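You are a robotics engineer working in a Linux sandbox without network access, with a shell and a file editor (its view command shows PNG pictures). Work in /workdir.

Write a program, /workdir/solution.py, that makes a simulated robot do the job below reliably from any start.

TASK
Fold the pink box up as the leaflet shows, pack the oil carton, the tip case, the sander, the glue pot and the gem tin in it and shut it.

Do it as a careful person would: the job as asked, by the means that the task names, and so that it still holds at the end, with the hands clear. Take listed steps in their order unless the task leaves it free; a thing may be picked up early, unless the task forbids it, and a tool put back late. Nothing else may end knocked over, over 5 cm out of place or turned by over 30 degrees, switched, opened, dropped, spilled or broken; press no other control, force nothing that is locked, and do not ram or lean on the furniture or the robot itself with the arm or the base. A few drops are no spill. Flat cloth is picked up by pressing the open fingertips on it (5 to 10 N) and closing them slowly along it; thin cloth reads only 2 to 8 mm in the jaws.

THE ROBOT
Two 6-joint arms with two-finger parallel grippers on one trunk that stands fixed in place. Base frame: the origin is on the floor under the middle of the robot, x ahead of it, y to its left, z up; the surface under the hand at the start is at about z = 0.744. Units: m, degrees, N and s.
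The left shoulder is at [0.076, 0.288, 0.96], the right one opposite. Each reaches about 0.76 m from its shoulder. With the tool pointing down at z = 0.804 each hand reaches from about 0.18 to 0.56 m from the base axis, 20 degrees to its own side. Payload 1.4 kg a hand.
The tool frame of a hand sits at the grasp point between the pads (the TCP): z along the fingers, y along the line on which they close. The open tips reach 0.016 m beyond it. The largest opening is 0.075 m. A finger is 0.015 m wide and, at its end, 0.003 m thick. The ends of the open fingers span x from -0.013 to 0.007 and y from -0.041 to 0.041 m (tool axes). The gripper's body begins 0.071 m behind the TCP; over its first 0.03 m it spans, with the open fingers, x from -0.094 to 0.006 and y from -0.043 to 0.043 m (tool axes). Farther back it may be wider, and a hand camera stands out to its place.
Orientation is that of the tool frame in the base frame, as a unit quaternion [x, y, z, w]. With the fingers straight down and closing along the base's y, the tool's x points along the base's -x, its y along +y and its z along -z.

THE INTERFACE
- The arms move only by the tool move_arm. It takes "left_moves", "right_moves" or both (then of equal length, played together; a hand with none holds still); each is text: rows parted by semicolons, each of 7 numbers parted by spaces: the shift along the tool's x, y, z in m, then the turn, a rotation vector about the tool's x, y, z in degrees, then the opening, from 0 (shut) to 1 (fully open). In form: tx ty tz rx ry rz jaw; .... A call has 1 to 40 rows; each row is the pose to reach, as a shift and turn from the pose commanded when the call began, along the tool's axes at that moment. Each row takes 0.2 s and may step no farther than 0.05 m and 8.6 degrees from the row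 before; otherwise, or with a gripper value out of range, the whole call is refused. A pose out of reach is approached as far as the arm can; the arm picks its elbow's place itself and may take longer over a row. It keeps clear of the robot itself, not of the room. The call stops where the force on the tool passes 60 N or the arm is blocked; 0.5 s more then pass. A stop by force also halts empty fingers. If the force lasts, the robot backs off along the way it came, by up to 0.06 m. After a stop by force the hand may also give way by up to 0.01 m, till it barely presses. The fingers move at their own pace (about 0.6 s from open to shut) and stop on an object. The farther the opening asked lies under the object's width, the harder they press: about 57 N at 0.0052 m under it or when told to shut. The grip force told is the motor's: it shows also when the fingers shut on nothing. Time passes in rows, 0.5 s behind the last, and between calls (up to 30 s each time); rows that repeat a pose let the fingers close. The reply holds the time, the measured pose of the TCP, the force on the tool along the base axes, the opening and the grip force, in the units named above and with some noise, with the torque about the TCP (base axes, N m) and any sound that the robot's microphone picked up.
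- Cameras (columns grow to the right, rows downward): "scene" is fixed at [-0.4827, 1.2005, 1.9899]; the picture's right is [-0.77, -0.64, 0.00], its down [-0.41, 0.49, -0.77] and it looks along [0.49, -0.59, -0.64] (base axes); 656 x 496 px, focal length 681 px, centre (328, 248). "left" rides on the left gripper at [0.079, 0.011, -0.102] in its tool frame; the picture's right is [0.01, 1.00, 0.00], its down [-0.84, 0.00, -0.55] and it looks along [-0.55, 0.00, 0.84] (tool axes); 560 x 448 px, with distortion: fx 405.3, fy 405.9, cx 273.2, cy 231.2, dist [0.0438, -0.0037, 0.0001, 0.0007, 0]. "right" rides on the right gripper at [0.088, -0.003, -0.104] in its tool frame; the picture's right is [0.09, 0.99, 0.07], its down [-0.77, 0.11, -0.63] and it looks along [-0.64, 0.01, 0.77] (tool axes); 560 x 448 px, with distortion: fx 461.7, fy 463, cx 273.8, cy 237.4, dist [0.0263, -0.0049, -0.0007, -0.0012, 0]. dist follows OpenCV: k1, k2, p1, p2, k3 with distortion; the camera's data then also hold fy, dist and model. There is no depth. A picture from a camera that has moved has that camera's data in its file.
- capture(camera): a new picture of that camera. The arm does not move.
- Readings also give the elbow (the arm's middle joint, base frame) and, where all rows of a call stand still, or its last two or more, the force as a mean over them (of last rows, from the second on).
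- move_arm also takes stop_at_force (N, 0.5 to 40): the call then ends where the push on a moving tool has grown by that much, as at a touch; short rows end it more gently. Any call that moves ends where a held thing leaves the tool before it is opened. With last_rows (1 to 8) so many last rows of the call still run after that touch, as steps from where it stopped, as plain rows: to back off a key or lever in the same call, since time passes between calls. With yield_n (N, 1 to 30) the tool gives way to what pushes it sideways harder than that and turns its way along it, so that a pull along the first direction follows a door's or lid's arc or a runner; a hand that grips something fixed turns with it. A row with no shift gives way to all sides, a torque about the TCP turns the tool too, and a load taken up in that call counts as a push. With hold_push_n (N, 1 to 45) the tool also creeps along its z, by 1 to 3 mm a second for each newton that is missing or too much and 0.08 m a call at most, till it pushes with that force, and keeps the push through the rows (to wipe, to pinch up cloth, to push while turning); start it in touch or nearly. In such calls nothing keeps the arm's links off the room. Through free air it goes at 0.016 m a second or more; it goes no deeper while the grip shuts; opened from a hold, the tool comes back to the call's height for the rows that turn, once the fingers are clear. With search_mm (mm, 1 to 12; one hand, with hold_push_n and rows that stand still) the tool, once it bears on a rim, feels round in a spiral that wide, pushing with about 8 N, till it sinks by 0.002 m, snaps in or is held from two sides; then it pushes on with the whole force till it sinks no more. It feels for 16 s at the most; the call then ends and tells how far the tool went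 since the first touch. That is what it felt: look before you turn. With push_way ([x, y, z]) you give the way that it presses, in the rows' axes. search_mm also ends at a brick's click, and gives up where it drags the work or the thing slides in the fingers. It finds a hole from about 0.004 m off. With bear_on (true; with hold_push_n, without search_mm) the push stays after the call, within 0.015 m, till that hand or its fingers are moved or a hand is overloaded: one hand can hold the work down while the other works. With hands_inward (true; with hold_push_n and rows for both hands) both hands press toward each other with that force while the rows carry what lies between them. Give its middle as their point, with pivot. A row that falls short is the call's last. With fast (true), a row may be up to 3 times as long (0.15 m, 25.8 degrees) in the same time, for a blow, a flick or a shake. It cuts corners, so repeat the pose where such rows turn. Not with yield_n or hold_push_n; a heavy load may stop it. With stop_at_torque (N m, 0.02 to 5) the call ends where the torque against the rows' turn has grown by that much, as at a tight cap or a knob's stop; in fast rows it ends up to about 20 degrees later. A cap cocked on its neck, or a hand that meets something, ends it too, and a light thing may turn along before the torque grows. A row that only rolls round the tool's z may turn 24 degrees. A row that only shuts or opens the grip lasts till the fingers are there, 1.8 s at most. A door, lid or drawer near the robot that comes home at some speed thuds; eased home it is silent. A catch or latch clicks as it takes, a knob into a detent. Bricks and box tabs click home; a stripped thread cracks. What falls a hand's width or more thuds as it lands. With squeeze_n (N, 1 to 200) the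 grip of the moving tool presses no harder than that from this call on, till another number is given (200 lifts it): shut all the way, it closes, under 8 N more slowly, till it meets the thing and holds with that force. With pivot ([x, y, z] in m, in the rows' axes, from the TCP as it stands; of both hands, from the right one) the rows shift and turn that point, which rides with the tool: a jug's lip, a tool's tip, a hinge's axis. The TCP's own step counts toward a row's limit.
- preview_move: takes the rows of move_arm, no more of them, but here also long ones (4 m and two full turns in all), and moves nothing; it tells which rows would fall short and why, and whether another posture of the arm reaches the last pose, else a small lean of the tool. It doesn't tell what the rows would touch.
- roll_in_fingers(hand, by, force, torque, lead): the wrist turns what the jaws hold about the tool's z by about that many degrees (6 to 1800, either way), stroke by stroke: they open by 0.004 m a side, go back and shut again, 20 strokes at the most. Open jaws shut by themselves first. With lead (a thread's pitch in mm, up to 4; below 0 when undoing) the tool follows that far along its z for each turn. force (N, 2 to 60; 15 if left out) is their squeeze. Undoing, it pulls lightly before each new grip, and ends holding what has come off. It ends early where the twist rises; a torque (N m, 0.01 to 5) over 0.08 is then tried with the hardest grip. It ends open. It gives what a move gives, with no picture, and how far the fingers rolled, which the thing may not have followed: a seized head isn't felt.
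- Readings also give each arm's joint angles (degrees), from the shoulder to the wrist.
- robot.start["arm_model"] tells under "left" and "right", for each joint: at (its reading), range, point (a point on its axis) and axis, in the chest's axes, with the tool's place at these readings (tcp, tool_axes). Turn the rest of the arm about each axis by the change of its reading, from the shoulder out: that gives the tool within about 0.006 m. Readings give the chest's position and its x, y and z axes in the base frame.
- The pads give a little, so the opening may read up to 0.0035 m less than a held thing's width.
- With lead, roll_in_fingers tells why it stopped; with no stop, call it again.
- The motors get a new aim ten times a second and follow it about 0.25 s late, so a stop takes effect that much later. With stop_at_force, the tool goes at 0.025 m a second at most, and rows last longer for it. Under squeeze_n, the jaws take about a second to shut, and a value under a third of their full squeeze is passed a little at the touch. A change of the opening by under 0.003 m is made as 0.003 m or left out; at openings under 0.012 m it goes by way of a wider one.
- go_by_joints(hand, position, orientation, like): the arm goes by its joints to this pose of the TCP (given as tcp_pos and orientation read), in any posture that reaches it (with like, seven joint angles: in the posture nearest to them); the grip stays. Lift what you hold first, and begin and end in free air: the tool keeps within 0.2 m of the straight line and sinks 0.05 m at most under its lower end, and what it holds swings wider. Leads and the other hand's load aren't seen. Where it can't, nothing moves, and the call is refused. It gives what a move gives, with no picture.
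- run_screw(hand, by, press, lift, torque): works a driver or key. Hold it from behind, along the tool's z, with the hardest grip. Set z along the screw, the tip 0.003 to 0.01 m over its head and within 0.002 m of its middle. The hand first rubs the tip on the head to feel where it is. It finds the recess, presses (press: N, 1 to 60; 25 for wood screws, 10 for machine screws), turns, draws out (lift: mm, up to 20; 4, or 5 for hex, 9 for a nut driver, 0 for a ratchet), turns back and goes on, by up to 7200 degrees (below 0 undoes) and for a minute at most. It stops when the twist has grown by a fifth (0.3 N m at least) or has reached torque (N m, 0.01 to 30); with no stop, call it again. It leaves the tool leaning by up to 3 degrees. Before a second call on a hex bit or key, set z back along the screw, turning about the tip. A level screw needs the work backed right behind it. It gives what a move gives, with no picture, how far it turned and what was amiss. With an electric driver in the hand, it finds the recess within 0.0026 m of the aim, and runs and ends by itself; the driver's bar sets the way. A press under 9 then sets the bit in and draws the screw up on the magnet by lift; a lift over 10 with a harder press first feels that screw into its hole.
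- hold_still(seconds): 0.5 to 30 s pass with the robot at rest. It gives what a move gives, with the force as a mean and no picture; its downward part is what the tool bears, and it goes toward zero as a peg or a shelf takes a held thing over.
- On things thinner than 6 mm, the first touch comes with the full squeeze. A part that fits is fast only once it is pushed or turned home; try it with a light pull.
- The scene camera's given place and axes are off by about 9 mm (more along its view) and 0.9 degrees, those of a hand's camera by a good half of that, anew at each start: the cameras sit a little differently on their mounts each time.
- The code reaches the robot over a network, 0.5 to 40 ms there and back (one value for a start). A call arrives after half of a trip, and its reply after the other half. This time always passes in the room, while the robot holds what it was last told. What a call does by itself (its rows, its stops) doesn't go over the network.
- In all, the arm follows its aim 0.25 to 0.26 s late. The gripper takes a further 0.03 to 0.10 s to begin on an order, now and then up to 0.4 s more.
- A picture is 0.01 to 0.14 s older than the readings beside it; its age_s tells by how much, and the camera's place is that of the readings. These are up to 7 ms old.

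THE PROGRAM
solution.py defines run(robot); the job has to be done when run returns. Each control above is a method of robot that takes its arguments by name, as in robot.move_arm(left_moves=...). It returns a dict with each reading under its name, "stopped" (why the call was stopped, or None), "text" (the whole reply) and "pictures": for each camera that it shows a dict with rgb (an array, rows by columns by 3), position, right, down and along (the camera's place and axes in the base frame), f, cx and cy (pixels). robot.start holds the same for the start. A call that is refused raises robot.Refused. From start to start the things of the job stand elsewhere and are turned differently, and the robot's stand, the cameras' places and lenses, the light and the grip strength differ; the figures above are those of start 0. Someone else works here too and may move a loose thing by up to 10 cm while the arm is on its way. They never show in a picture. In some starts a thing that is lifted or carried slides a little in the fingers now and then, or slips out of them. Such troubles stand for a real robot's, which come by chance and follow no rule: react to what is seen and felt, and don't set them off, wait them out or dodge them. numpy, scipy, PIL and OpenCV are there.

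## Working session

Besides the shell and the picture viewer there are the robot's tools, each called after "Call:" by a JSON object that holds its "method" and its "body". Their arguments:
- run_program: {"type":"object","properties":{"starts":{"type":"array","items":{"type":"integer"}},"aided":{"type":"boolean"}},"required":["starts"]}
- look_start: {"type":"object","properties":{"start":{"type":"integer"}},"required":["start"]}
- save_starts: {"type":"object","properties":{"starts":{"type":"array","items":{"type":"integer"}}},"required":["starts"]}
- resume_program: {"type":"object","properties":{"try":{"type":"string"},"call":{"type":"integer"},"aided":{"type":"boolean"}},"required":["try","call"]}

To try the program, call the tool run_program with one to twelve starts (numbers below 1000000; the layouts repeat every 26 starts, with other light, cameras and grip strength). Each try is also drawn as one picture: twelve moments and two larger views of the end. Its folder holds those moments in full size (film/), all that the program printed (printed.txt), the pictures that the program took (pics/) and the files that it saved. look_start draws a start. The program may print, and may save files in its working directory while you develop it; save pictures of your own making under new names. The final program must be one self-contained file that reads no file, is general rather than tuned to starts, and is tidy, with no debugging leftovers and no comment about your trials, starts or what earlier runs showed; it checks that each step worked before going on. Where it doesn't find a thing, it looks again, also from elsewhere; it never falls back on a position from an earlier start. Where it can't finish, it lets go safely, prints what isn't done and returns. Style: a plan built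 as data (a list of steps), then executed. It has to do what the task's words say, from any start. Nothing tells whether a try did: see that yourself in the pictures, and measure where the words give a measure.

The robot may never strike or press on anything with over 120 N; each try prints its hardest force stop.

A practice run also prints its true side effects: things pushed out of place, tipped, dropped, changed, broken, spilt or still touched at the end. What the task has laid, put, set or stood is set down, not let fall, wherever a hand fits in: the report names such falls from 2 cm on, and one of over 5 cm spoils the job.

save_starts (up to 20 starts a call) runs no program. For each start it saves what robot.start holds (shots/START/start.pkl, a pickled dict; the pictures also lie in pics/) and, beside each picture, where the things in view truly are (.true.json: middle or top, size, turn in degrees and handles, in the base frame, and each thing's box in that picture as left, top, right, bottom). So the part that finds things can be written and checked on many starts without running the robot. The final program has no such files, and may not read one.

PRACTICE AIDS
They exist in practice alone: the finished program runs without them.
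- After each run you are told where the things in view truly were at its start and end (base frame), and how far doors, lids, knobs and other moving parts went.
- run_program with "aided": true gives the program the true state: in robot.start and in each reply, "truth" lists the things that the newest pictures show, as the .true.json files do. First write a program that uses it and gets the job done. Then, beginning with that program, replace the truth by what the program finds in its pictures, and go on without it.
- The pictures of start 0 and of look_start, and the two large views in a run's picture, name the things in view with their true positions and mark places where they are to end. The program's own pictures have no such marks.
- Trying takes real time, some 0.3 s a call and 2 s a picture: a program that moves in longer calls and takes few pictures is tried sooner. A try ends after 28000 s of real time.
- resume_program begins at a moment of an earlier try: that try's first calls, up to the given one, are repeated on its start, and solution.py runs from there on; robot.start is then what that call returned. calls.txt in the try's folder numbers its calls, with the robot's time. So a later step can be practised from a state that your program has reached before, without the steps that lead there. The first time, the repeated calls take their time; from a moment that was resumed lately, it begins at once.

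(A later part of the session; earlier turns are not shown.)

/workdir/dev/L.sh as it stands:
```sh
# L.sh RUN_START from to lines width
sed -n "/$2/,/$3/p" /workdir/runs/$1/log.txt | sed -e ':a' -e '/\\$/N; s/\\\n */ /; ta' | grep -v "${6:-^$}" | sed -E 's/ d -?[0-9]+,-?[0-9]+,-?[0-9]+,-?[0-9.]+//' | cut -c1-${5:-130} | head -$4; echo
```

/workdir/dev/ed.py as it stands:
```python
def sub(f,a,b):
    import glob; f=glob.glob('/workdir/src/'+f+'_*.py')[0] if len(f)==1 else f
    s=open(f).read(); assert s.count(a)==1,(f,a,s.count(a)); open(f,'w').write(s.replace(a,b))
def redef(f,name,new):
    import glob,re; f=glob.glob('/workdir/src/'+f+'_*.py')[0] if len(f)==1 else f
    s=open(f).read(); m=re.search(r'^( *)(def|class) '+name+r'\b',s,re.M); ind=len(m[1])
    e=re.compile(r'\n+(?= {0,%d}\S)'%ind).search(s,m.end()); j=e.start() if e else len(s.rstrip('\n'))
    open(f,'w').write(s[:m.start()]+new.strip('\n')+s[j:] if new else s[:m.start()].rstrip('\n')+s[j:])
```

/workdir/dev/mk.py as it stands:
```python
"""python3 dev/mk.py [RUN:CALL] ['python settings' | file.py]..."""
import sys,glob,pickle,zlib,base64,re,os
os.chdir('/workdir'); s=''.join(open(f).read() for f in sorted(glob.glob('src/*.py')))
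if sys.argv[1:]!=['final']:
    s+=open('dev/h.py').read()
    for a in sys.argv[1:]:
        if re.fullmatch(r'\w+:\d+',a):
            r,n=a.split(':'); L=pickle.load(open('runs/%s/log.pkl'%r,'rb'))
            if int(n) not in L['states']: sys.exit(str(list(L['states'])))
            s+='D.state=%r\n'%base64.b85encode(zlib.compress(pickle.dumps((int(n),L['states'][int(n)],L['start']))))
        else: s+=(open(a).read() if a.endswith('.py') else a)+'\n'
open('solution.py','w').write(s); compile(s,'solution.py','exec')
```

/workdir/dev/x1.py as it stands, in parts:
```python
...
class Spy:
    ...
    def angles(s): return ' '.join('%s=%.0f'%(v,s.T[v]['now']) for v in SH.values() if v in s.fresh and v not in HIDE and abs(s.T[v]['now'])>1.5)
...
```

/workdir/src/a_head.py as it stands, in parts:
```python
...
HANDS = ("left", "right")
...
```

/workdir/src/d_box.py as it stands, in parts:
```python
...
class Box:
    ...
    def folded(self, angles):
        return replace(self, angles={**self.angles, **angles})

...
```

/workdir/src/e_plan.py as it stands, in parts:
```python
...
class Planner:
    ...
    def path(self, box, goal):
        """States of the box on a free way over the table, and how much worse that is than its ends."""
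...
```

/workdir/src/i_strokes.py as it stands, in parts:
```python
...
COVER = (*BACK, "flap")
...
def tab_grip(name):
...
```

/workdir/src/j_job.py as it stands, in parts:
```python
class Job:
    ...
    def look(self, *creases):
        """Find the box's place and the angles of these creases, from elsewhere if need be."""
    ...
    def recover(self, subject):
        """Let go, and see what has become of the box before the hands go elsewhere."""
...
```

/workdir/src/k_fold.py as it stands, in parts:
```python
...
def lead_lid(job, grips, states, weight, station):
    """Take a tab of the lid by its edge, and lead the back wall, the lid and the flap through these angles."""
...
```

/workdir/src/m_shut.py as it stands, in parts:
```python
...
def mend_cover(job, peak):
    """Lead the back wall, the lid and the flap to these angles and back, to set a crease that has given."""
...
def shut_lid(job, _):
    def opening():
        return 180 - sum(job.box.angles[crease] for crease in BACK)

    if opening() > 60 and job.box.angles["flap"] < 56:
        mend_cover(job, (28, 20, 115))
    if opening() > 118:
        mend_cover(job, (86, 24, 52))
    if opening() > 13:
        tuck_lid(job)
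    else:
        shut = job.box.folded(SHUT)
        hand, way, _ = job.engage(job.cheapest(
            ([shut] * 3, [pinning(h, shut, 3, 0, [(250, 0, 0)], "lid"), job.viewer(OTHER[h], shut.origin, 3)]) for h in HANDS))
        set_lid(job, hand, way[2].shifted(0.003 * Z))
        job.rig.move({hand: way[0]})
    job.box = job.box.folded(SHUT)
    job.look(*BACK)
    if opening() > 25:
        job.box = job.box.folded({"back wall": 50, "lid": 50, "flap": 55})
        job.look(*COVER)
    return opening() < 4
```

Call:
{"method": "resume_program", "body": {"try": "136_start75", "call": 910, "aided": true}}

```text
start 75: the program ran to its end; ended at 1425 s after 89 calls; force stops 0; side effects: none; picture: runs/149_start75/film.png
truly, at the start (base frame, m): pink box middle [0.378, 0.195, 0.743], turned -90.0 degrees; oil carton middle [0.448, -0.096, 0.76], turned -19.0 degrees; pink box inside top [0.38, 0.195, 0.745], turned -90.0 degrees; tip case middle [0.476, -0.049, 0.759], turned 174.0 degrees; sander middle [0.483, 0.014, 0.76], turned 16.0 degrees; glue pot middle [0.426, -0.236, 0.759], turned 151.0 degrees; gem tin middle [0.474, -0.175, 0.76], turned -121.0 degrees; pink box front wall middle [0.278, 0.194, 0.743], turned to -0.0 degrees (shut 90.0, open 0.0); pink box right side middle [0.379, 0.074, 0.743], turned to 0.0 degrees (shut 90.0, open 0.0); pink box wall top middle [0.25, 0.194, 0.743], turned to -0.0 degrees (shut 90.0, open 0.0); pink box back wall middle [0.479, 0.195, 0.743], turned to -0.0 degrees (shut 90.0, open 0.0); pink box right front ear middle [0.277, 0.073, 0.743], turned to -0.0 degrees (shut 90.0, open 0.0); pink box inner wall middle [0.223, 0.193, 0.743], turned to -0.0 degrees (shut 90.0, open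 0.0); pink box left side middle [0.378, 0.315, 0.743], turned to 0.0 degrees (shut 90.0, open 0.0); kit goods board middle [0.469, -0.105, 0.746], turned -1.0 degrees; pink box right back ear middle [0.48, 0.075, 0.743], turned to 0.0 degrees (shut 90.0, open 0.0)
truly, at the end (base frame, m): pink box middle [0.354, 0.161, 0.743], turned -9.0 degrees; pink box inside top [0.355, 0.162, 0.745], turned -9.0 degrees; pink box wall top middle [0.343, 0.088, 0.792], turned to 83.4 degrees (shut 90.0, open 0.0); pink box lid middle [0.356, 0.168, 0.789], turned to 94.2 degrees (shut 90.0, open 0.0); pink box inner wall middle [0.343, 0.092, 0.768], turned to 95.7 degrees (shut 90.0, open 0.0); pink box lid flap middle [0.344, 0.096, 0.767], turned to 85.5 degrees (shut 90.0, open 0.0); pink box left front ear middle [0.276, 0.099, 0.767], turned to 89.6 degrees (shut 90.0, open 0.0); pink box front wall middle [0.342, 0.085, 0.767], turned to 89.4 degrees (shut 90.0, open 0.0); pink box left lid wing middle [0.265, 0.18, 0.771], turned to 93.1 degrees (shut 90.0, open 0.0); pink box left back ear middle [0.298, 0.244, 0.767], turned to 89.4 degrees (shut 90.0, open 0.0); pink box left side middle [0.259, 0.176, 0.767], turned to 89.9 degrees (shut 90.0, open 0.0); pink box back wall middle [0.367, 0.237, 0.767], turned to 87.5 degrees (shut 90.0, open 0.0); pink box right lid wing middle [0.445, 0.15, 0.771], turned to 92.7 degrees (shut 90.0, open 0.0); pink box right side middle [0.45, 0.145, 0.767], turned to 90.0 degrees (shut 90.0, open 0.0); kit goods board middle [0.469, -0.105, 0.746], turned -1.0 degrees; leaflet middle [0.595, 0.596, 0.874], turned -84.0 degrees
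truly, parts that move: pink box front wall turns from 90 (shut) to 0 (open) degrees: -0 at the start, -0 to 90.5 on the way, 89.4 at the end; pink box right side turns from 90 (shut) to 0 (open) degrees: 0 at the start, 0 to 90.1 on the way, 90 at the end; pink box wall top turns from 90 (shut) to 0 (open) degrees: -0 at the start, -0 to 85.7 on the way, 83.4 at the end; pink box back wall turns from 90 (shut) to 0 (open) degrees: -0 at the start, -0 to 90.7 on the way, 87.5 at the end; pink box right front ear turns from 90 (shut) to 0 (open) degrees: -0 at the start, -0 to 89.6 on the way, 89.6 at the end; pink box inner wall turns from 90 (shut) to 0 (open) degrees: -0 at the start, -0 to 96 on the way, 95.7 at the end; pink box left side turns from 90 (shut) to 0 (open) degrees: 0 at the start, 0 to 89.9 on the way, 89.9 at the end; pink box right back ear turns from 90 (shut) to 0 (open) degrees: 0 at the start, 0 to 94.2 on the way, 89.4 at the end
```

```bash
cd /workdir && bash dev/L.sh 149_start75 '== lid' '== end' 30 150
```

```text
== lid #910 t1194 cpu0
 > lead_lid #910
  .stand left 0.4,- rej0 1s
  glance v3 0.86 (319,143,20) LS=90/90 RS=90/90 LFE=90/90 RFE=90/90 LBE=93/? RBE=94/94 FW=90/90 WT=90/86 IW=90/95 BW=15/? LID=33/34 LW=96/94 RW=91/? F
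  look v6 0.88 (319,142,20) LBE=93/94 BW=18/? RW=95/93 FL=64/64
 > lead_lid #928
  .stand left 1.3,-,1.2,-,1.2,-,1.1,- rej1 1s
  glance v9 0.81 (318,141,20) RW=91/93
  look v12 0.89 (316,141,19) BW=22/? LID=36/36 RW=96/93
 > tuck_draft #953
  shift to 360,160 80
  look v15 0.88 (356,164,80) FL=60/64
  .stand right -,-,-,0.7,-,-,-,-,0.1,0.3,-,0.3,0.1,-,0.7,-,0.7 rej1 6s
  look v18 0.93 (355,158,80) LBE=101/89 BW=88/88 LID=93/94 FL=88/86
== end #999 t1424 cpu11
```

```bash
cd /workdir && python3 dev/mk.py 136_start75:910 'D.tries=1; D.verbose=("lead_lid",); D.snap=("scene","right"); D.stop="lid"; D.then=lambda j:(mend_cover(j,(28,20,115)),mend_cover(j,(86,24,52)))'
```

```text
(no output)
```

Call:
{"method": "resume_program", "body": {"try": "136_start75", "call": 910, "aided": true}}

```text
start 75: the program ran to its end; ended at 1280 s after 124 calls; force stops 0; side effects: none; picture: runs/150_start75/film.png
truly, at the start (base frame, m): pink box middle [0.378, 0.195, 0.743], turned -90.0 degrees; oil carton middle [0.448, -0.096, 0.76], turned -19.0 degrees; pink box inside top [0.38, 0.195, 0.745], turned -90.0 degrees; tip case middle [0.476, -0.049, 0.759], turned 174.0 degrees; sander middle [0.483, 0.014, 0.76], turned 16.0 degrees; glue pot middle [0.426, -0.236, 0.759], turned 151.0 degrees; gem tin middle [0.474, -0.175, 0.76], turned -121.0 degrees; pink box front wall middle [0.278, 0.194, 0.743], turned to -0.0 degrees (shut 90.0, open 0.0); pink box right side middle [0.379, 0.074, 0.743], turned to 0.0 degrees (shut 90.0, open 0.0); pink box wall top middle [0.25, 0.194, 0.743], turned to -0.0 degrees (shut 90.0, open 0.0); pink box back wall middle [0.479, 0.195, 0.743], turned to -0.0 degrees (shut 90.0, open 0.0); pink box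 right front ear middle [0.277, 0.073, 0.743], turned to -0.0 degrees (shut 90.0, open 0.0); pink box inner wall middle [0.223, 0.193, 0.743], turned to -0.0 degrees (shut 90.0, open 0.0); pink box left side middle [0.378, 0.315, 0.743], turned to 0.0 degrees (shut 90.0, open 0.0); kit goods board middle [0.469, -0.105, 0.746], turned -1.0 degrees; pink box right back ear middle [0.48, 0.075, 0.743], turned to 0.0 degrees (shut 90.0, open 0.0)
truly, at the end (base frame, m): pink box middle [0.312, 0.142, 0.743], turned -70.0 degrees; oil carton middle [0.353, 0.108, 0.753], turned 110.0 degrees; pink box inside top [0.313, 0.143, 0.745], turned -70.0 degrees; tip case middle [0.276, 0.166, 0.753], turned -70.0 degrees; sander middle [0.319, 0.192, 0.754], turned -70.0 degrees; glue pot middle [0.309, 0.073, 0.753], turned -98.0 degrees; gem tin middle [0.297, 0.109, 0.754], turned -91.0 degrees; pink box lid flap middle [0.493, 0.209, 0.894], turned to 64.1 degrees (shut 90.0, open 0.0); pink box right lid wing middle [0.483, 0.108, 0.831], turned to 93.3 degrees (shut 90.0, open 0.0); pink box left lid wing middle [0.42, 0.279, 0.831], turned to 93.7 degrees (shut 90.0, open 0.0); pink box lid middle [0.464, 0.198, 0.819], turned to 35.7 degrees (shut 90.0, open 0.0); pink box right back ear middle [0.403, 0.101, 0.767], turned to 93.5 degrees (shut 90.0, open 0.0); pink box right side middle [0.345, 0.051, 0.767], turned to 90.0 degrees (shut 90.0, open 0.0); pink box wall top middle [0.242, 0.117, 0.792], turned to 83.1 degrees (shut 90.0, open 0.0); pink box left back ear middle [0.355, 0.232, 0.767], turned to 93.5 degrees (shut 90.0, open 0.0); pink box left side middle [0.278, 0.233, 0.767], turned to 89.7 degrees (shut 90.0, open 0.0)
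truly, parts that move: pink box front wall turns from 90 (shut) to 0 (open) degrees: -0 at the start, -0 to 90.5 on the way, 89.4 at the end; pink box right side turns from 90 (shut) to 0 (open) degrees: 0 at the start, 0 to 90.1 on the way, 90 at the end; pink box wall top turns from 90 (shut) to 0 (open) degrees: -0 at the start, -0 to 85.7 on the way, 83.1 at the end; pink box back wall turns from 90 (shut) to 0 (open) degrees: -0 at the start, -0 to 67.6 on the way, 36.2 at the end; pink box right front ear turns from 90 (shut) to 0 (open) degrees: -0 at the start, -0 to 89.6 on the way, 89.6 at the end; pink box inner wall turns from 90 (shut) to 0 (open) degrees: -0 at the start, -0 to 96.2 on the way, 95.9 at the end; pink box left side turns from 90 (shut) to 0 (open) degrees: 0 at the start, 0 to 89.8 on the way, 89.7 at the end; pink box right back ear turns from 90 (shut) to 0 (open) degrees: 0 at the start, 0 to 93.6 on the way, 93.5 at the end
```

```bash
cd /workdir && bash dev/L.sh 150_start75 '== end' '== then' 50 110
```

```text
== end #910 t1194 cpu0
 > lead_lid #910
  .stand left 0.4,- rej0 1s
    916 r -74,-52,26 e1,-2,-1 g33.3 RS=90 LFE=90 RFE=90 RBE=94 FW=89 WT=86 IW=93 LID=34 LW=94 FL=54
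    919 r -74,-52,26 e-0,-1,-1 g8.8 
    922 r -74,-52,26 e-0,-4,-3 g8.8 
  glance v9 0.86 (317,142,20) LS=90/? RS=90/90 LFE=90/90 RFE=90/90 LBE=93/? RBE=94/94 FW=90/90 WT=90/86 IW=90/
    928 l 202,65,186 e-0,1,-1 g45.0 
    931 l 213,55,133 e-3,1,-1 g45.0 
    934 l 213,55,133 e0,1,-0 g2.1 LID=42 RW=93
    937 l 209,55,134 e-2,1,-1 g2.1 FL=71
    940 l 205,55,134 e-2,2,-5 g2.1 FL=91
    943 l 203,55,133 e-3,2,-7 g2.1 LBE=94 LID=38 FL=111
    947 l 132,55,180 e-1,2,-3 g2.1 LID=44 FL=65
    950 l 132,55,180 e-1,2,-2 g30.2 LID=35
    953 l 87,65,211 e1,1,0 g30.2 LS=90 BW=16
    956 r -74,-52,26 e-0,-1,-0 g8.8 
    959 r -74,-52,26 e-1,-2,-1 g33.8 
    962 r -73,-80,74 e1,1,2 g33.8 
  look v36 0.87 (317,141,19) LS=90/90 LBE=93/94 LID=35/35 RW=95/93 FL=63/64
 > lead_lid #968
  .stand left 1.3,-,1.2,-,1.2,-,1.1,- rej2 1s
    982 r -74,-52,26 e-2,0,-1 g33.3 
    985 r -74,-52,26 e1,2,0 g8.6 IW=96
    988 r -74,-52,26 e2,-2,-3 g8.6 
  glance v45 0.76 (317,141,20) LBE=97/? BW=18/? RW=90/93
    994 l 184,-0,187 e-0,-0,-2 g45.0 
    997 l 207,-0,137 e0,1,-1 g45.0 
    1000 l 207,-0,137 e1,1,-2 g2.1 LID=40 FL=63
    1003 l 152,0,176 e-1,1,-3 g2.1 FL=57
    1006 l 87,-0,193 e-1,3,-5 g2.1 LID=44 FL=51
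    1009 l 19,0,187 e3,6,-2 g2.1 BW=68 FL=48
    1013 l 132,-0,180 e-1,4,-3 g2.1 BW=36 FL=65
    1016 l 132,-0,180 e-0,1,-2 g30.2 LID=36
    1019 l 87,-0,211 e-1,1,0 g30.2 
    1022 r -74,-52,26 e-1,2,1 g8.6 
    1025 r -74,-52,26 e-1,1,0 g34.1 WT=83
    1028 r -74,-94,62 e-1,1,1 g34.1 
  look v72 0.87 (312,140,20) LBE=93/94 WT=90/83 BW=21/? RW=96/93
== then #1034
```

```bash
cd /workdir && python3 - <<'E'
import sys; sys.path.insert(0,'dev')
from ed import *
redef('m','mend_cover','''def mend_flap(job):
    """Fold a flap that has given once more. The box is full by now, so it is held by its front."""
    now, rest = [job.box.angles[name] for name in COVER], (35, 36, 67)
    try:
        lead_lid(job, dict.fromkeys(HANDS, tab_grip("flap")), [*np.linspace(now, (32, 20, 115), 4)[1:], rest], 12, (0.42, 0.15, 20))
        job.box = job.box.folded(dict(zip(COVER, rest)))
        job.look(*COVER)
    except Failed:  # it may yet be tucked in as it is
        job.recover("flap")
''')
sub('m','''        mend_cover(job, (28, 20, 115))
    if opening() > 118:
        mend_cover(job, (86, 24, 52))
''','''        mend_flap(job)
''')
E
python3 dev/mk.py 136_start75:910 'D.tries=2'
```

```text
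(no output)
```

Call:
{"method": "resume_program", "body": {"try": "136_start75", "call": 910, "aided": true}}

```text
start 75: the program ran to its end; ended at 1390 s after 67 calls; force stops 0; side effects: none; picture: runs/151_start75/film.png
truly, at the start (base frame, m): pink box middle [0.378, 0.195, 0.743], turned -90.0 degrees; oil carton middle [0.448, -0.096, 0.76], turned -19.0 degrees; pink box inside top [0.38, 0.195, 0.745], turned -90.0 degrees; tip case middle [0.476, -0.049, 0.759], turned 174.0 degrees; sander middle [0.483, 0.014, 0.76], turned 16.0 degrees; glue pot middle [0.426, -0.236, 0.759], turned 151.0 degrees; gem tin middle [0.474, -0.175, 0.76], turned -121.0 degrees; pink box front wall middle [0.278, 0.194, 0.743], turned to -0.0 degrees (shut 90.0, open 0.0); pink box right side middle [0.379, 0.074, 0.743], turned to 0.0 degrees (shut 90.0, open 0.0); pink box wall top middle [0.25, 0.194, 0.743], turned to -0.0 degrees (shut 90.0, open 0.0); pink box back wall middle [0.479, 0.195, 0.743], turned to -0.0 degrees (shut 90.0, open 0.0); pink box right front ear middle [0.277, 0.073, 0.743], turned to -0.0 degrees (shut 90.0, open 0.0); pink box inner wall middle [0.223, 0.193, 0.743], turned to -0.0 degrees (shut 90.0, open 0.0); pink box left side middle [0.378, 0.315, 0.743], turned to 0.0 degrees (shut 90.0, open 0.0); kit goods board middle [0.469, -0.105, 0.746], turned -1.0 degrees; pink box right back ear middle [0.48, 0.075, 0.743], turned to 0.0 degrees (shut 90.0, open 0.0)
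truly, at the end (base frame, m): pink box middle [0.354, 0.16, 0.743], turned -10.0 degrees; pink box wall top middle [0.342, 0.088, 0.792], turned to 84.5 degrees (shut 90.0, open 0.0); pink box lid middle [0.355, 0.167, 0.789], turned to 94.0 degrees (shut 90.0, open 0.0); pink box inner wall middle [0.342, 0.092, 0.768], turned to 94.6 degrees (shut 90.0, open 0.0); pink box lid flap middle [0.343, 0.096, 0.768], turned to 85.7 degrees (shut 90.0, open 0.0); pink box front wall middle [0.341, 0.085, 0.767], turned to 89.4 degrees (shut 90.0, open 0.0); pink box left back ear middle [0.298, 0.245, 0.767], turned to 89.4 degrees (shut 90.0, open 0.0); pink box left lid wing middle [0.265, 0.18, 0.771], turned to 93.1 degrees (shut 90.0, open 0.0); pink box left side middle [0.259, 0.177, 0.767], turned to 90.1 degrees (shut 90.0, open 0.0); pink box back wall middle [0.367, 0.237, 0.767], turned to 87.5 degrees (shut 90.0, open 0.0); pink box right lid wing middle [0.445, 0.149, 0.771], turned to 92.7 degrees (shut 90.0, open 0.0); pink box right side middle [0.449, 0.144, 0.767], turned to 90.0 degrees (shut 90.0, open 0.0); kit goods board middle [0.469, -0.105, 0.746], turned -1.0 degrees
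truly, parts that move: pink box front wall turns from 90 (shut) to 0 (open) degrees: -0 at the start, -0 to 89.5 on the way, 89.4 at the end; pink box right side turns from 90 (shut) to 0 (open) degrees: 0 at the start, 0 to 90.1 on the way, 90 at the end; pink box wall top turns from 90 (shut) to 0 (open) degrees: -0 at the start, -0 to 85.8 on the way, 84.5 at the end; pink box back wall turns from 90 (shut) to 0 (open) degrees: -0 at the start, -0 to 90.7 on the way, 87.5 at the end; pink box right front ear turns from 90 (shut) to 0 (open) degrees: -0 at the start, -0 to 89.6 on the way, 89.6 at the end; pink box inner wall turns from 90 (shut) to 0 (open) degrees: -0 at the start, -0 to 94.8 on the way, 94.6 at the end; pink box left side turns from 90 (shut) to 0 (open) degrees: 0 at the start, 0 to 90.2 on the way, 90.1 at the end; pink box right back ear turns from 90 (shut) to 0 (open) degrees: 0 at the start, 0 to 94.2 on the way, 89.4 at the end
```

```bash
cd /workdir && bash dev/L.sh 151_start75 '== lid' '== end' 30 130
```

```text
== lid #910 t1194 cpu0
 > lead_lid #910
  .stand left 0.4,- rej0 1s
  glance v3 0.89 (319,143,20) LS=90/90 RS=90/90 LFE=90/90 RFE=90/90 LBE=93/? RBE=94/94 FW=90/90 WT=90/86 IW=90/95 BW=15/? LID=34/3
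  look v6 0.90 (319,143,20) LBE=92/94 BW=19/? RW=95/93 FL=65/64
 > tuck_draft #928
  shift to 360,160 80
  look v9 0.84 (355,163,80) BW=15/? LID=37/35 FL=61/64
  .stand right -,-,-,1.3,-,-,-,-,-,4.2,-,-,-,-,-,-,-,-,-,-,0.1,0.3,-,0.3 rej2 7s
  !! 955 the left forearm leant on something, up to 8 N
  !! 956 the left forearm leant on something, up to 11 N
  look v12 0.92 (355,158,80) LBE=100/89 BW=89/88 LID=92/94 FL=88/86
== end #977 t1390 cpu11
```

```bash
cd /workdir && cp -r src tmp/src_152 && python3 dev/mk.py ''
```

```text
(no output)
```

Call:
{"method": "run_program", "body": {"starts": [100,101,94,70,55,97,91,98,102,85,60,62], "aided": true}}

```text
start 100: the program ran to its end; ended at 1590 s after 1243 calls; force stops 0; side effects: kit oil broken; picture: runs/152_start100/film.png
truly, at the start (base frame, m): pink box middle [0.478, 0.217, 0.734], turned -90.0 degrees; oil carton middle [0.571, -0.018, 0.75], turned 103.0 degrees; pink box inside top [0.48, 0.217, 0.735], turned -90.0 degrees; tip case middle [0.633, -0.009, 0.749], turned -90.0 degrees; sander middle [0.498, -0.004, 0.75], turned -69.0 degrees; glue pot middle [0.382, 0.021, 0.75], turned 91.0 degrees; gem tin middle [0.436, -0.002, 0.749], turned -61.0 degrees; pink box inner wall middle [0.323, 0.216, 0.734], turned to 0.0 degrees (shut 90.0, open 0.0); pink box wall top middle [0.35, 0.216, 0.734], turned to -0.0 degrees (shut 90.0, open 0.0); pink box front wall middle [0.377, 0.217, 0.734], turned to -0.0 degrees (shut 90.0, open 0.0); pink box right front ear middle [0.376, 0.096, 0.734], turned to -0.0 degrees (shut 90.0, open 0.0); pink box left front ear middle [0.375, 0.337, 0.734], turned to -0.0 degrees (shut 90.0, open 0.0); pink box right side middle [0.478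, 0.096, 0.734], turned to 0.0 degrees (shut 90.0, open 0.0); pink box left side middle [0.478, 0.337, 0.734], turned to 0.0 degrees (shut 90.0, open 0.0); kit goods board middle [0.516, -0.001, 0.737], turned -88.0 degrees; pink box back wall middle [0.579, 0.217, 0.734], turned to -0.0 degrees (shut 90.0, open 0.0)
truly, at the end (base frame, m): pink box middle [0.37, 0.169, 0.734], turned -9.0 degrees; pink box inside top [0.37, 0.171, 0.735], turned -9.0 degrees; pink box wall top middle [0.359, 0.096, 0.782], turned to 88.5 degrees (shut 90.0, open 0.0); pink box lid middle [0.371, 0.176, 0.779], turned to 94.6 degrees (shut 90.0, open 0.0); pink box left front ear middle [0.293, 0.107, 0.758], turned to 89.6 degrees (shut 90.0, open 0.0); pink box inner wall middle [0.36, 0.1, 0.758], turned to 90.6 degrees (shut 90.0, open 0.0); pink box front wall middle [0.359, 0.093, 0.758], turned to 89.4 degrees (shut 90.0, open 0.0); pink box lid flap middle [0.36, 0.105, 0.757], turned to 85.1 degrees (shut 90.0, open 0.0); pink box left back ear middle [0.312, 0.252, 0.758], turned to 89.4 degrees (shut 90.0, open 0.0); pink box left lid wing middle [0.28, 0.187, 0.761], turned to 91.8 degrees (shut 90.0, open 0.0); pink box back wall middle [0.382, 0.246, 0.758], turned to 87.5 degrees (shut 90.0, open 0.0); pink box left side middle [0.275, 0.184, 0.758], turned to 89.6 degrees (shut 90.0, open 0.0); pink box right lid wing middle [0.46, 0.16, 0.761], turned to 94.6 degrees (shut 90.0, open 0.0); pink box right side middle [0.466, 0.155, 0.758], turned to 89.7 degrees (shut 90.0, open 0.0); kit goods board middle [0.518, -0.001, 0.737], turned -88.0 degrees
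truly, parts that move: pink box inner wall turns from 90 (shut) to 0 (open) degrees: 0 at the start, 0 to 120.9 on the way, 90.6 at the end; pink box wall top turns from 90 (shut) to 0 (open) degrees: -0 at the start, -0 to 98.1 on the way, 88.5 at the end; pink box front wall turns from 90 (shut) to 0 (open) degrees: -0 at the start, -0 to 91.2 on the way, 89.4 at the end; pink box right front ear turns from 90 (shut) to 0 (open) degrees: -0 at the start, -17.7 to 172 on the way, 89.6 at the end; pink box left front ear turns from 90 (shut) to 0 (open) degrees: -0 at the start, -25.3 to 172 on the way, 89.6 at the end; pink box right side turns from 90 (shut) to 0 (open) degrees: 0 at the start, 0 to 142.4 on the way, 89.7 at the end; pink box left side turns from 90 (shut) to 0 (open) degrees: 0 at the start, 0 to 145.2 on the way, 89.6 at the end; pink box back wall turns from 90 (shut) to 0 (open) degrees: -0 at the start, -0.9 to 90.6 on the way, 87.5 at the end

start 101: the program ran to its end; ended at 1282 s after 907 calls; force stops 0; side effects: none; picture: runs/152_start101/film.png
truly, at the start (base frame, m): pink box middle [0.378, 0.195, 0.743], turned -90.0 degrees; oil carton middle [0.448, -0.096, 0.76], turned -19.0 degrees; pink box inside top [0.38, 0.195, 0.745], turned -90.0 degrees; tip case middle [0.476, -0.049, 0.759], turned 174.0 degrees; sander middle [0.483, 0.014, 0.76], turned 16.0 degrees; gem tin middle [0.474, -0.175, 0.76], turned -121.0 degrees; pink box right front ear middle [0.277, 0.073, 0.743], turned to -0.0 degrees (shut 90.0, open 0.0); pink box right side middle [0.379, 0.074, 0.743], turned to 0.0 degrees (shut 90.0, open 0.0); pink box front wall middle [0.278, 0.194, 0.743], turned to -0.0 degrees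 (shut 90.0, open 0.0); pink box wall top middle [0.25, 0.194, 0.743], turned to -0.0 degrees (shut 90.0, open 0.0); pink box inner wall middle [0.223, 0.194, 0.743], turned to -0.0 degrees (shut 90.0, open 0.0); pink box right back ear middle [0.479, 0.075, 0.743], turned to 0.0 degrees (shut 90.0, open 0.0); pink box back wall middle [0.479, 0.195, 0.743], turned to -0.0 degrees (shut 90.0, open 0.0); pink box left front ear middle [0.275, 0.314, 0.743], turned to -0.0 degrees (shut 90.0, open 0.0); pink box left side middle [0.377, 0.315, 0.743], turned to 0.0 degrees (shut 90.0, open 0.0); pink box left back ear middle [0.478, 0.316, 0.743], turned to 0.0 degrees (shut 90.0, open 0.0)
truly, at the end (base frame, m): pink box middle [0.358, 0.163, 0.743], turned -10.0 degrees; pink box wall top middle [0.345, 0.091, 0.792], turned to 81.8 degrees (shut 90.0, open 0.0); pink box left back ear middle [0.303, 0.248, 0.767], turned to 89.5 degrees (shut 90.0, open 0.0); pink box lid middle [0.359, 0.17, 0.791], turned to 92.7 degrees (shut 90.0, open 0.0); pink box left front ear middle [0.279, 0.103, 0.767], turned to 89.6 degrees (shut 90.0, open 0.0); pink box left lid wing middle [0.269, 0.183, 0.773], turned to 92.3 degrees (shut 90.0, open 0.0); pink box lid flap middle [0.346, 0.099, 0.771], turned to 86.9 degrees (shut 90.0, open 0.0); pink box left side middle [0.263, 0.18, 0.767], turned to 90.1 degrees (shut 90.0, open 0.0); pink box inner wall middle [0.345, 0.094, 0.769], turned to 97.2 degrees (shut 90.0, open 0.0); pink box back wall middle [0.372, 0.239, 0.767], turned to 87.4 degrees (shut 90.0, open 0.0); pink box front wall middle [0.344, 0.087, 0.767], turned to 89.5 degrees (shut 90.0, open 0.0); pink box right lid wing middle [0.449, 0.151, 0.773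], turned to 90.6 degrees (shut 90.0, open 0.0); pink box right side middle [0.453, 0.146, 0.767], turned to 89.2 degrees (shut 90.0, open 0.0); kit goods board middle [0.469, -0.104, 0.746], turned -1.0 degrees; leaflet middle [0.595, 0.596, 0.874], turned -84.0 degrees
truly, parts that move: pink box right front ear turns from 90 (shut) to 0 (open) degrees: -0 at the start, -23 to 172 on the way, 89.6 at the end; pink box right side turns from 90 (shut) to 0 (open) degrees: 0 at the start, 0 to 144.4 on the way, 89.2 at the end; pink box front wall turns from 90 (shut) to 0 (open) degrees: -0 at the start, -0.2 to 91.2 on the way, 89.5 at the end; pink box wall top turns from 90 (shut) to 0 (open) degrees: -0 at the start, -0.1 to 95.6 on the way, 81.8 at the end; pink box inner wall turns from 90 (shut) to 0 (open) degrees: -0 at the start, -0 to 116.8 on the way, 97.2 at the end; pink box right back ear turns from 90 (shut) to 0 (open) degrees: 0 at the start, -10.8 to 172 on the way, 89.6 at the end; pink box back wall turns from 90 (shut) to 0 (open) degrees: -0 at the start, -1.1 to 90.7 on the way, 87.4 at the end; pink box left front ear turns from 90 (shut) to 0 (open) degrees: -0 at the start, -22.4 to 172 on the way, 89.6 at the end

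start 94: the program ran to its end; ended at 1436 s after 1038 calls; force stops 0; side effects: none; picture: runs/152_start94/film.png
truly, at the start (base frame, m): pink box middle [0.443, 0.248, 0.735], turned -100.0 degrees; oil carton middle [0.475, 0.006, 0.753], turned 3.0 degrees; pink box inside top [0.445, 0.248, 0.737], turned -100.0 degrees; tip case middle [0.451, -0.056, 0.75], turned 158.0 degrees; sander middle [0.409, -0.113, 0.752], turned -175.0 degrees; glue pot middle [0.366, -0.218, 0.751], turned -100.0 degrees; gem tin middle [0.434, -0.16, 0.752], turned 41.0 degrees; pink box right front ear middle [0.321, 0.147, 0.735], turned to -0.0 degrees (shut 90.0, open 0.0); pink box right side middle [0.422, 0.129, 0.735], turned to 0.0 degrees (shut 90.0, open 0.0); pink box front wall middle [0.344, 0.266, 0.735], turned to -0.0 degrees (shut 90.0, open 0.0); pink box wall top middle [0.317, 0.27, 0.735], turned to -0.0 degrees (shut 90.0, open 0.0); pink box inner wall middle [0.29, 0.275, 0.735], turned to -0.0 degrees (shut 90.0, open 0.0); pink box right back ear middle [0.521, 0.112, 0.735], turned to 0.0 degrees (shut 90.0, open 0.0); pink box back wall middle [0.542, 0.231, 0.735], turned to -0.0 degrees (shut 90.0, open 0.0); kit goods board middle [0.435, -0.109, 0.738], turned -17.0 degrees; pink box left front ear middle [0.363, 0.384, 0.735], turned to -0.0 degrees (shut 90.0, open 0.0)
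truly, at the end (base frame, m): pink box middle [0.439, 0.157, 0.735], turned -11.0 degrees; pink box inside top [0.44, 0.159, 0.737], turned -11.0 degrees; pink box wall top middle [0.425, 0.085, 0.783], turned to 90.1 degrees (shut 90.0, open 0.0); pink box lid middle [0.441, 0.164, 0.781], turned to 94.6 degrees (shut 90.0, open 0.0); pink box left front ear middle [0.359, 0.098, 0.759], turned to 89.6 degrees (shut 90.0, open 0.0); pink box inner wall middle [0.426, 0.089, 0.76], turned to 89.0 degrees (shut 90.0, open 0.0); pink box front wall middle [0.424, 0.082, 0.759], turned to 89.4 degrees (shut 90.0, open 0.0); pink box left back ear middle [0.385, 0.243, 0.759], turned to 89.4 degrees (shut 90.0, open 0.0); pink box lid flap middle [0.427, 0.093, 0.758], turned to 85.1 degrees (shut 90.0, open 0.0); pink box back wall middle [0.454, 0.233, 0.759], turned to 87.5 degrees (shut 90.0, open 0.0); pink box left lid wing middle [0.351, 0.179, 0.762], turned to 94.4 degrees (shut 90.0, open 0.0); pink box left side middle [0.345, 0.176, 0.759], turned to 89.8 degrees (shut 90.0, open 0.0); pink box right lid wing middle [0.53, 0.144, 0.762], turned to 91.9 degrees (shut 90.0, open 0.0); pink box right side middle [0.534, 0.138, 0.759], turned to 89.7 degrees (shut 90.0, open 0.0); kit goods board middle [0.44, -0.113, 0.738], turned -19.0 degrees
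truly, parts that move: pink box right front ear turns from 90 (shut) to 0 (open) degrees: -0 at the start, -23 to 172 on the way, 89.6 at the end; pink box right side turns from 90 (shut) to 0 (open) degrees: 0 at the start, 0 to 144.4 on the way, 89.7 at the end; pink box front wall turns from 90 (shut) to 0 (open) degrees: -0 at the start, -0.5 to 91.3 on the way, 89.4 at the end; pink box wall top turns from 90 (shut) to 0 (open) degrees: -0 at the start, -0 to 96.8 on the way, 90.1 at the end; pink box inner wall turns from 90 (shut) to 0 (open) degrees: -0 at the start, -0 to 111.1 on the way, 89 at the end; pink box right back ear turns from 90 (shut) to 0 (open) degrees: 0 at the start, -23 to 172 on the way, 89.4 at the end; pink box back wall turns from 90 (shut) to 0 (open) degrees: -0 at the start, -1.1 to 90.6 on the way, 87.5 at the end; pink box left front ear turns from 90 (shut) to 0 (open) degrees: -0 at the start, -26.6 to 172 on the way, 89.6 at the end

start 70: the program ran to its end; ended at 1349 s after 942 calls; force stops 0; side effects: none; picture: runs/152_start70/film.png
truly, at the start (base frame, m): pink box middle [0.424, 0.253, 0.744], turned -100.0 degrees; oil carton middle [0.626, -0.046, 0.761], turned 86.0 degrees; pink box inside top [0.426, 0.253, 0.746], turned -100.0 degrees; tip case middle [0.578, -0.075, 0.76], turned -89.0 degrees; sander middle [0.507, -0.103, 0.761], turned -74.0 degrees; glue pot middle [0.402, -0.1, 0.761], turned -8.0 degrees; gem tin middle [0.463, -0.101, 0.761], turned -28.0 degrees; pink box right front ear middle [0.303, 0.152, 0.744], turned to -0.0 degrees (shut 90.0, open 0.0); pink box right side middle [0.404, 0.135, 0.744], turned to 0.0 degrees (shut 90.0, open 0.0); pink box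 front wall middle [0.325, 0.271, 0.744], turned to -0.0 degrees (shut 90.0, open 0.0); pink box wall top middle [0.298, 0.275, 0.744], turned to -0.0 degrees (shut 90.0, open 0.0); pink box inner wall middle [0.271, 0.28, 0.744], turned to -0.0 degrees (shut 90.0, open 0.0); pink box right back ear middle [0.502, 0.118, 0.744], turned to 0.0 degrees (shut 90.0, open 0.0); pink box left front ear middle [0.344, 0.39, 0.744], turned to -0.0 degrees (shut 90.0, open 0.0); pink box back wall middle [0.523, 0.236, 0.744], turned to -0.0 degrees (shut 90.0, open 0.0); pink box left side middle [0.445, 0.372, 0.744], turned to 0.0 degrees (shut 90.0, open 0.0)
truly, at the end (base frame, m): pink box middle [0.385, 0.091, 0.744], turned -20.0 degrees; pink box wall top middle [0.36, 0.022, 0.792], turned to 89.1 degrees (shut 90.0, open 0.0); pink box lid flap middle [0.363, 0.03, 0.778], turned to 88.6 degrees (shut 90.0, open 0.0); pink box lid middle [0.388, 0.098, 0.795], turned to 90.6 degrees (shut 90.0, open 0.0); pink box inner wall middle [0.361, 0.026, 0.769], turned to 90.1 degrees (shut 90.0, open 0.0); pink box front wall middle [0.359, 0.019, 0.768], turned to 89.4 degrees (shut 90.0, open 0.0); pink box left back ear middle [0.345, 0.184, 0.768], turned to 89.4 degrees (shut 90.0, open 0.0); pink box left lid wing middle [0.3, 0.126, 0.777], turned to 91.8 degrees (shut 90.0, open 0.0); pink box back wall middle [0.411, 0.164, 0.768], turned to 87.2 degrees (shut 90.0, open 0.0); pink box left side middle [0.294, 0.124, 0.768], turned to 90.4 degrees (shut 90.0, open 0.0); pink box right lid wing middle [0.472, 0.064, 0.777], turned to 92.8 degrees (shut 90.0, open 0.0); pink box right side middle [0.476, 0.058, 0.768], turned to 89.9 degrees (shut 90.0, open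 0.0); kit goods board middle [0.515, -0.09, 0.748], turned -81.0 degrees
truly, parts that move: pink box right front ear turns from 90 (shut) to 0 (open) degrees: -0 at the start, -21.1 to 172 on the way, 89.6 at the end; pink box right side turns from 90 (shut) to 0 (open) degrees: 0 at the start, 0 to 143.6 on the way, 89.9 at the end; pink box front wall turns from 90 (shut) to 0 (open) degrees: -0 at the start, -3.4 to 91.3 on the way, 89.4 at the end; pink box wall top turns from 90 (shut) to 0 (open) degrees: -0 at the start, -0 to 96.7 on the way, 89.1 at the end; pink box inner wall turns from 90 (shut) to 0 (open) degrees: -0 at the start, -0 to 120.5 on the way, 90.1 at the end; pink box right back ear turns from 90 (shut) to 0 (open) degrees: 0 at the start, -21.1 to 172 on the way, 89.4 at the end; pink box left front ear turns from 90 (shut) to 0 (open) degrees: -0 at the start, -26.6 to 172 on the way, 89.6 at the end; pink box back wall turns from 90 (shut) to 0 (open) degrees: -0 at the start, -1.3 to 90.7 on the way, 87.2 at the end

start 55: the program ran to its end; ended at 1299 s after 901 calls; force stops 0; side effects: none; picture: runs/152_start55/film.png
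truly, at the start (base frame, m): pink box middle [0.432, 0.185, 0.749], turned -98.0 degrees; oil carton middle [0.475, -0.04, 0.766], turned 128.0 degrees; pink box inside top [0.434, 0.184, 0.751], turned -98.0 degrees; tip case middle [0.459, -0.105, 0.765], turned -27.0 degrees; sander middle [0.418, -0.153, 0.766], turned 137.0 degrees; glue pot middle [0.398, -0.2, 0.765], turned -120.0 degrees; gem tin middle [0.329, -0.201, 0.765], turned 180.0 degrees; pink box right front ear middle [0.314, 0.08, 0.749], turned to -0.0 degrees (shut 90.0, open 0.0); kit goods board middle [0.412, -0.143, 0.752], turned -40.0 degrees; pink box right side middle [0.415, 0.065, 0.749], turned to 0.0 degrees (shut 90.0, open 0.0); pink box front wall middle [0.333, 0.199, 0.749], turned to -0.0 degrees (shut 90.0, open 0.0); pink box wall top middle [0.305, 0.203, 0.749], turned to -0.0 degrees (shut 90.0, open 0.0); pink box inner wall middle [0.279, 0.207, 0.749], turned to -0.0 degrees (shut 90.0, open 0.0); pink box right back ear middle [0.514, 0.051, 0.749], turned to 0.0 degrees (shut 90.0, open 0.0); pink box back wall middle [0.532, 0.17, 0.749], turned to -0.0 degrees (shut 90.0, open 0.0); pink box left front ear middle [0.348, 0.318, 0.749], turned to -0.0 degrees (shut 90.0, open 0.0)
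truly, at the end (base frame, m): pink box middle [0.358, 0.118, 0.749], turned -21.0 degrees; pink box wall top middle [0.332, 0.049, 0.798], turned to 85.3 degrees (shut 90.0, open 0.0); pink box lid middle [0.361, 0.125, 0.798], turned to 92.0 degrees (shut 90.0, open 0.0); pink box lid flap middle [0.335, 0.057, 0.779], turned to 87.5 degrees (shut 90.0, open 0.0); pink box inner wall middle [0.334, 0.053, 0.774], turned to 93.8 degrees (shut 90.0, open 0.0); pink box front wall middle [0.331, 0.046, 0.773], turned to 89.4 degrees (shut 90.0, open 0.0); pink box left front ear middle [0.269, 0.073, 0.774], turned to 89.6 degrees (shut 90.0, open 0.0); pink box left back ear middle [0.319, 0.211, 0.773], turned to 89.4 degrees (shut 90.0, open 0.0); pink box left lid wing middle [0.275, 0.153, 0.78], turned to 94.6 degrees (shut 90.0, open 0.0); pink box back wall middle [0.385, 0.191, 0.773], turned to 87.3 degrees (shut 90.0, open 0.0); pink box left side middle [0.267, 0.152, 0.773], turned to 89.6 degrees (shut 90.0, open 0.0); pink box right lid wing middle [0.444, 0.09, 0.78], turned to 96.1 degrees (shut 90.0, open 0.0); pink box right side middle [0.448, 0.084, 0.773], turned to 90.1 degrees (shut 90.0, open 0.0); kit goods board middle [0.412, -0.143, 0.752], turned -40.0 degrees
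truly, parts that move: pink box right front ear turns from 90 (shut) to 0 (open) degrees: -0 at the start, -16.1 to 172 on the way, 89.6 at the end; pink box right side turns from 90 (shut) to 0 (open) degrees: 0 at the start, 0 to 141.9 on the way, 90.1 at the end; pink box front wall turns from 90 (shut) to 0 (open) degrees: -0 at the start, -0.7 to 91.3 on the way, 89.4 at the end; pink box wall top turns from 90 (shut) to 0 (open) degrees: -0 at the start, -0 to 94.1 on the way, 85.3 at the end; pink box inner wall turns from 90 (shut) to 0 (open) degrees: -0 at the start, -0 to 118 on the way, 93.8 at the end; pink box right back ear turns from 90 (shut) to 0 (open) degrees: 0 at the start, -16.1 to 172 on the way, 89.4 at the end; pink box back wall turns from 90 (shut) to 0 (open) degrees: -0 at the start, -0.3 to 90.6 on the way, 87.3 at the end; pink box left front ear turns from 90 (shut) to 0 (open) degrees: -0 at the start, -22.2 to 172 on the way, 89.6 at the end

start 97: the program ran to its end; ended at 1900 s after 1369 calls; force stops 0; side effects: kit board was pushed out of place; picture: runs/152_start97/film.png
truly, at the start (base frame, m): pink box middle [0.429, 0.233, 0.75], turned -97.0 degrees; oil carton middle [0.347, -0.2, 0.767], turned -154.0 degrees; pink box inside top [0.43, 0.233, 0.752], turned -97.0 degrees; tip case middle [0.357, -0.143, 0.765], turned -156.0 degrees; sander middle [0.335, -0.08, 0.767], turned -149.0 degrees; glue pot middle [0.322, 0.02, 0.765], turned -42.0 degrees; gem tin middle [0.31, -0.029, 0.766], turned -172.0 degrees; kit goods board middle [0.336, -0.085, 0.753], turned -172.0 degrees; pink box right front ear middle [0.312, 0.126, 0.75], turned to -0.0 degrees (shut 90.0, open 0.0);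 pink box wall top middle [0.302, 0.249, 0.75], turned to -0.0 degrees (shut 90.0, open 0.0); pink box inner wall middle [0.275, 0.253, 0.75], turned to 0.0 degrees (shut 90.0, open 0.0); pink box front wall middle [0.329, 0.246, 0.75], turned to -0.0 degrees (shut 90.0, open 0.0); pink box right side middle [0.413, 0.113, 0.75], turned to 0.0 degrees (shut 90.0, open 0.0); pink box left front ear middle [0.342, 0.365, 0.75], turned to -0.0 degrees (shut 90.0, open 0.0); pink box left side middle [0.444, 0.352, 0.75], turned to 0.0 degrees (shut 90.0, open 0.0); pink box right back ear middle [0.513, 0.101, 0.75], turned to 0.0 degrees (shut 90.0, open 0.0)
truly, at the end (base frame, m): pink box middle [0.337, 0.204, 0.75], turned -21.0 degrees; pink box wall top middle [0.311, 0.135, 0.799], turned to 81.0 degrees (shut 90.0, open 0.0); pink box lid flap middle [0.314, 0.143, 0.78], turned to 87.5 degrees (shut 90.0, open 0.0); pink box inner wall middle [0.313, 0.139, 0.776], turned to 98.0 degrees (shut 90.0, open 0.0); pink box front wall middle [0.31, 0.132, 0.775], turned to 89.5 degrees (shut 90.0, open 0.0); pink box lid middle [0.34, 0.21, 0.799], turned to 92.1 degrees (shut 90.0, open 0.0); pink box left front ear middle [0.248, 0.159, 0.774], turned to 89.6 degrees (shut 90.0, open 0.0); pink box left back ear middle [0.299, 0.297, 0.774], turned to 89.4 degrees (shut 90.0, open 0.0); pink box left lid wing middle [0.253, 0.24, 0.781], turned to 91.5 degrees (shut 90.0, open 0.0); pink box right lid wing middle [0.424, 0.175, 0.781], turned to 91.2 degrees (shut 90.0, open 0.0); pink box back wall middle [0.365, 0.276, 0.775], turned to 87.3 degrees (shut 90.0, open 0.0); pink box right side middle [0.428, 0.169, 0.775], turned to 89.9 degrees (shut 90.0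, open 0.0); pink box left side middle [0.247, 0.238, 0.775], turned to 90.0 degrees (shut 90.0, open 0.0); kit goods board middle [0.344, -0.177, 0.753], turned 176.0 degrees
truly, parts that move: pink box right front ear turns from 90 (shut) to 0 (open) degrees: -0 at the start, -18 to 172 on the way, 89.6 at the end; pink box wall top turns from 90 (shut) to 0 (open) degrees: -0 at the start, -0 to 90.1 on the way, 81 at the end; pink box inner wall turns from 90 (shut) to 0 (open) degrees: 0 at the start, 0 to 121.5 on the way, 98 at the end; pink box front wall turns from 90 (shut) to 0 (open) degrees: -0 at the start, -1.7 to 91.4 on the way, 89.5 at the end; pink box right side turns from 90 (shut) to 0 (open) degrees: 0 at the start, 0 to 142.6 on the way, 89.9 at the end; pink box left front ear turns from 90 (shut) to 0 (open) degrees: -0 at the start, -18.3 to 172 on the way, 89.6 at the end; pink box left side turns from 90 (shut) to 0 (open) degrees: 0 at the start, 0 to 142.7 on the way, 90 at the end; pink box right back ear turns from 90 (shut) to 0 (open) degrees: 0 at the start, -18 to 172 on the way, 89.4 at the end

start 91: the program ran to its end; ended at 1352 s after 976 calls; force stops 0; side effects: none; picture: runs/152_start91/film.png
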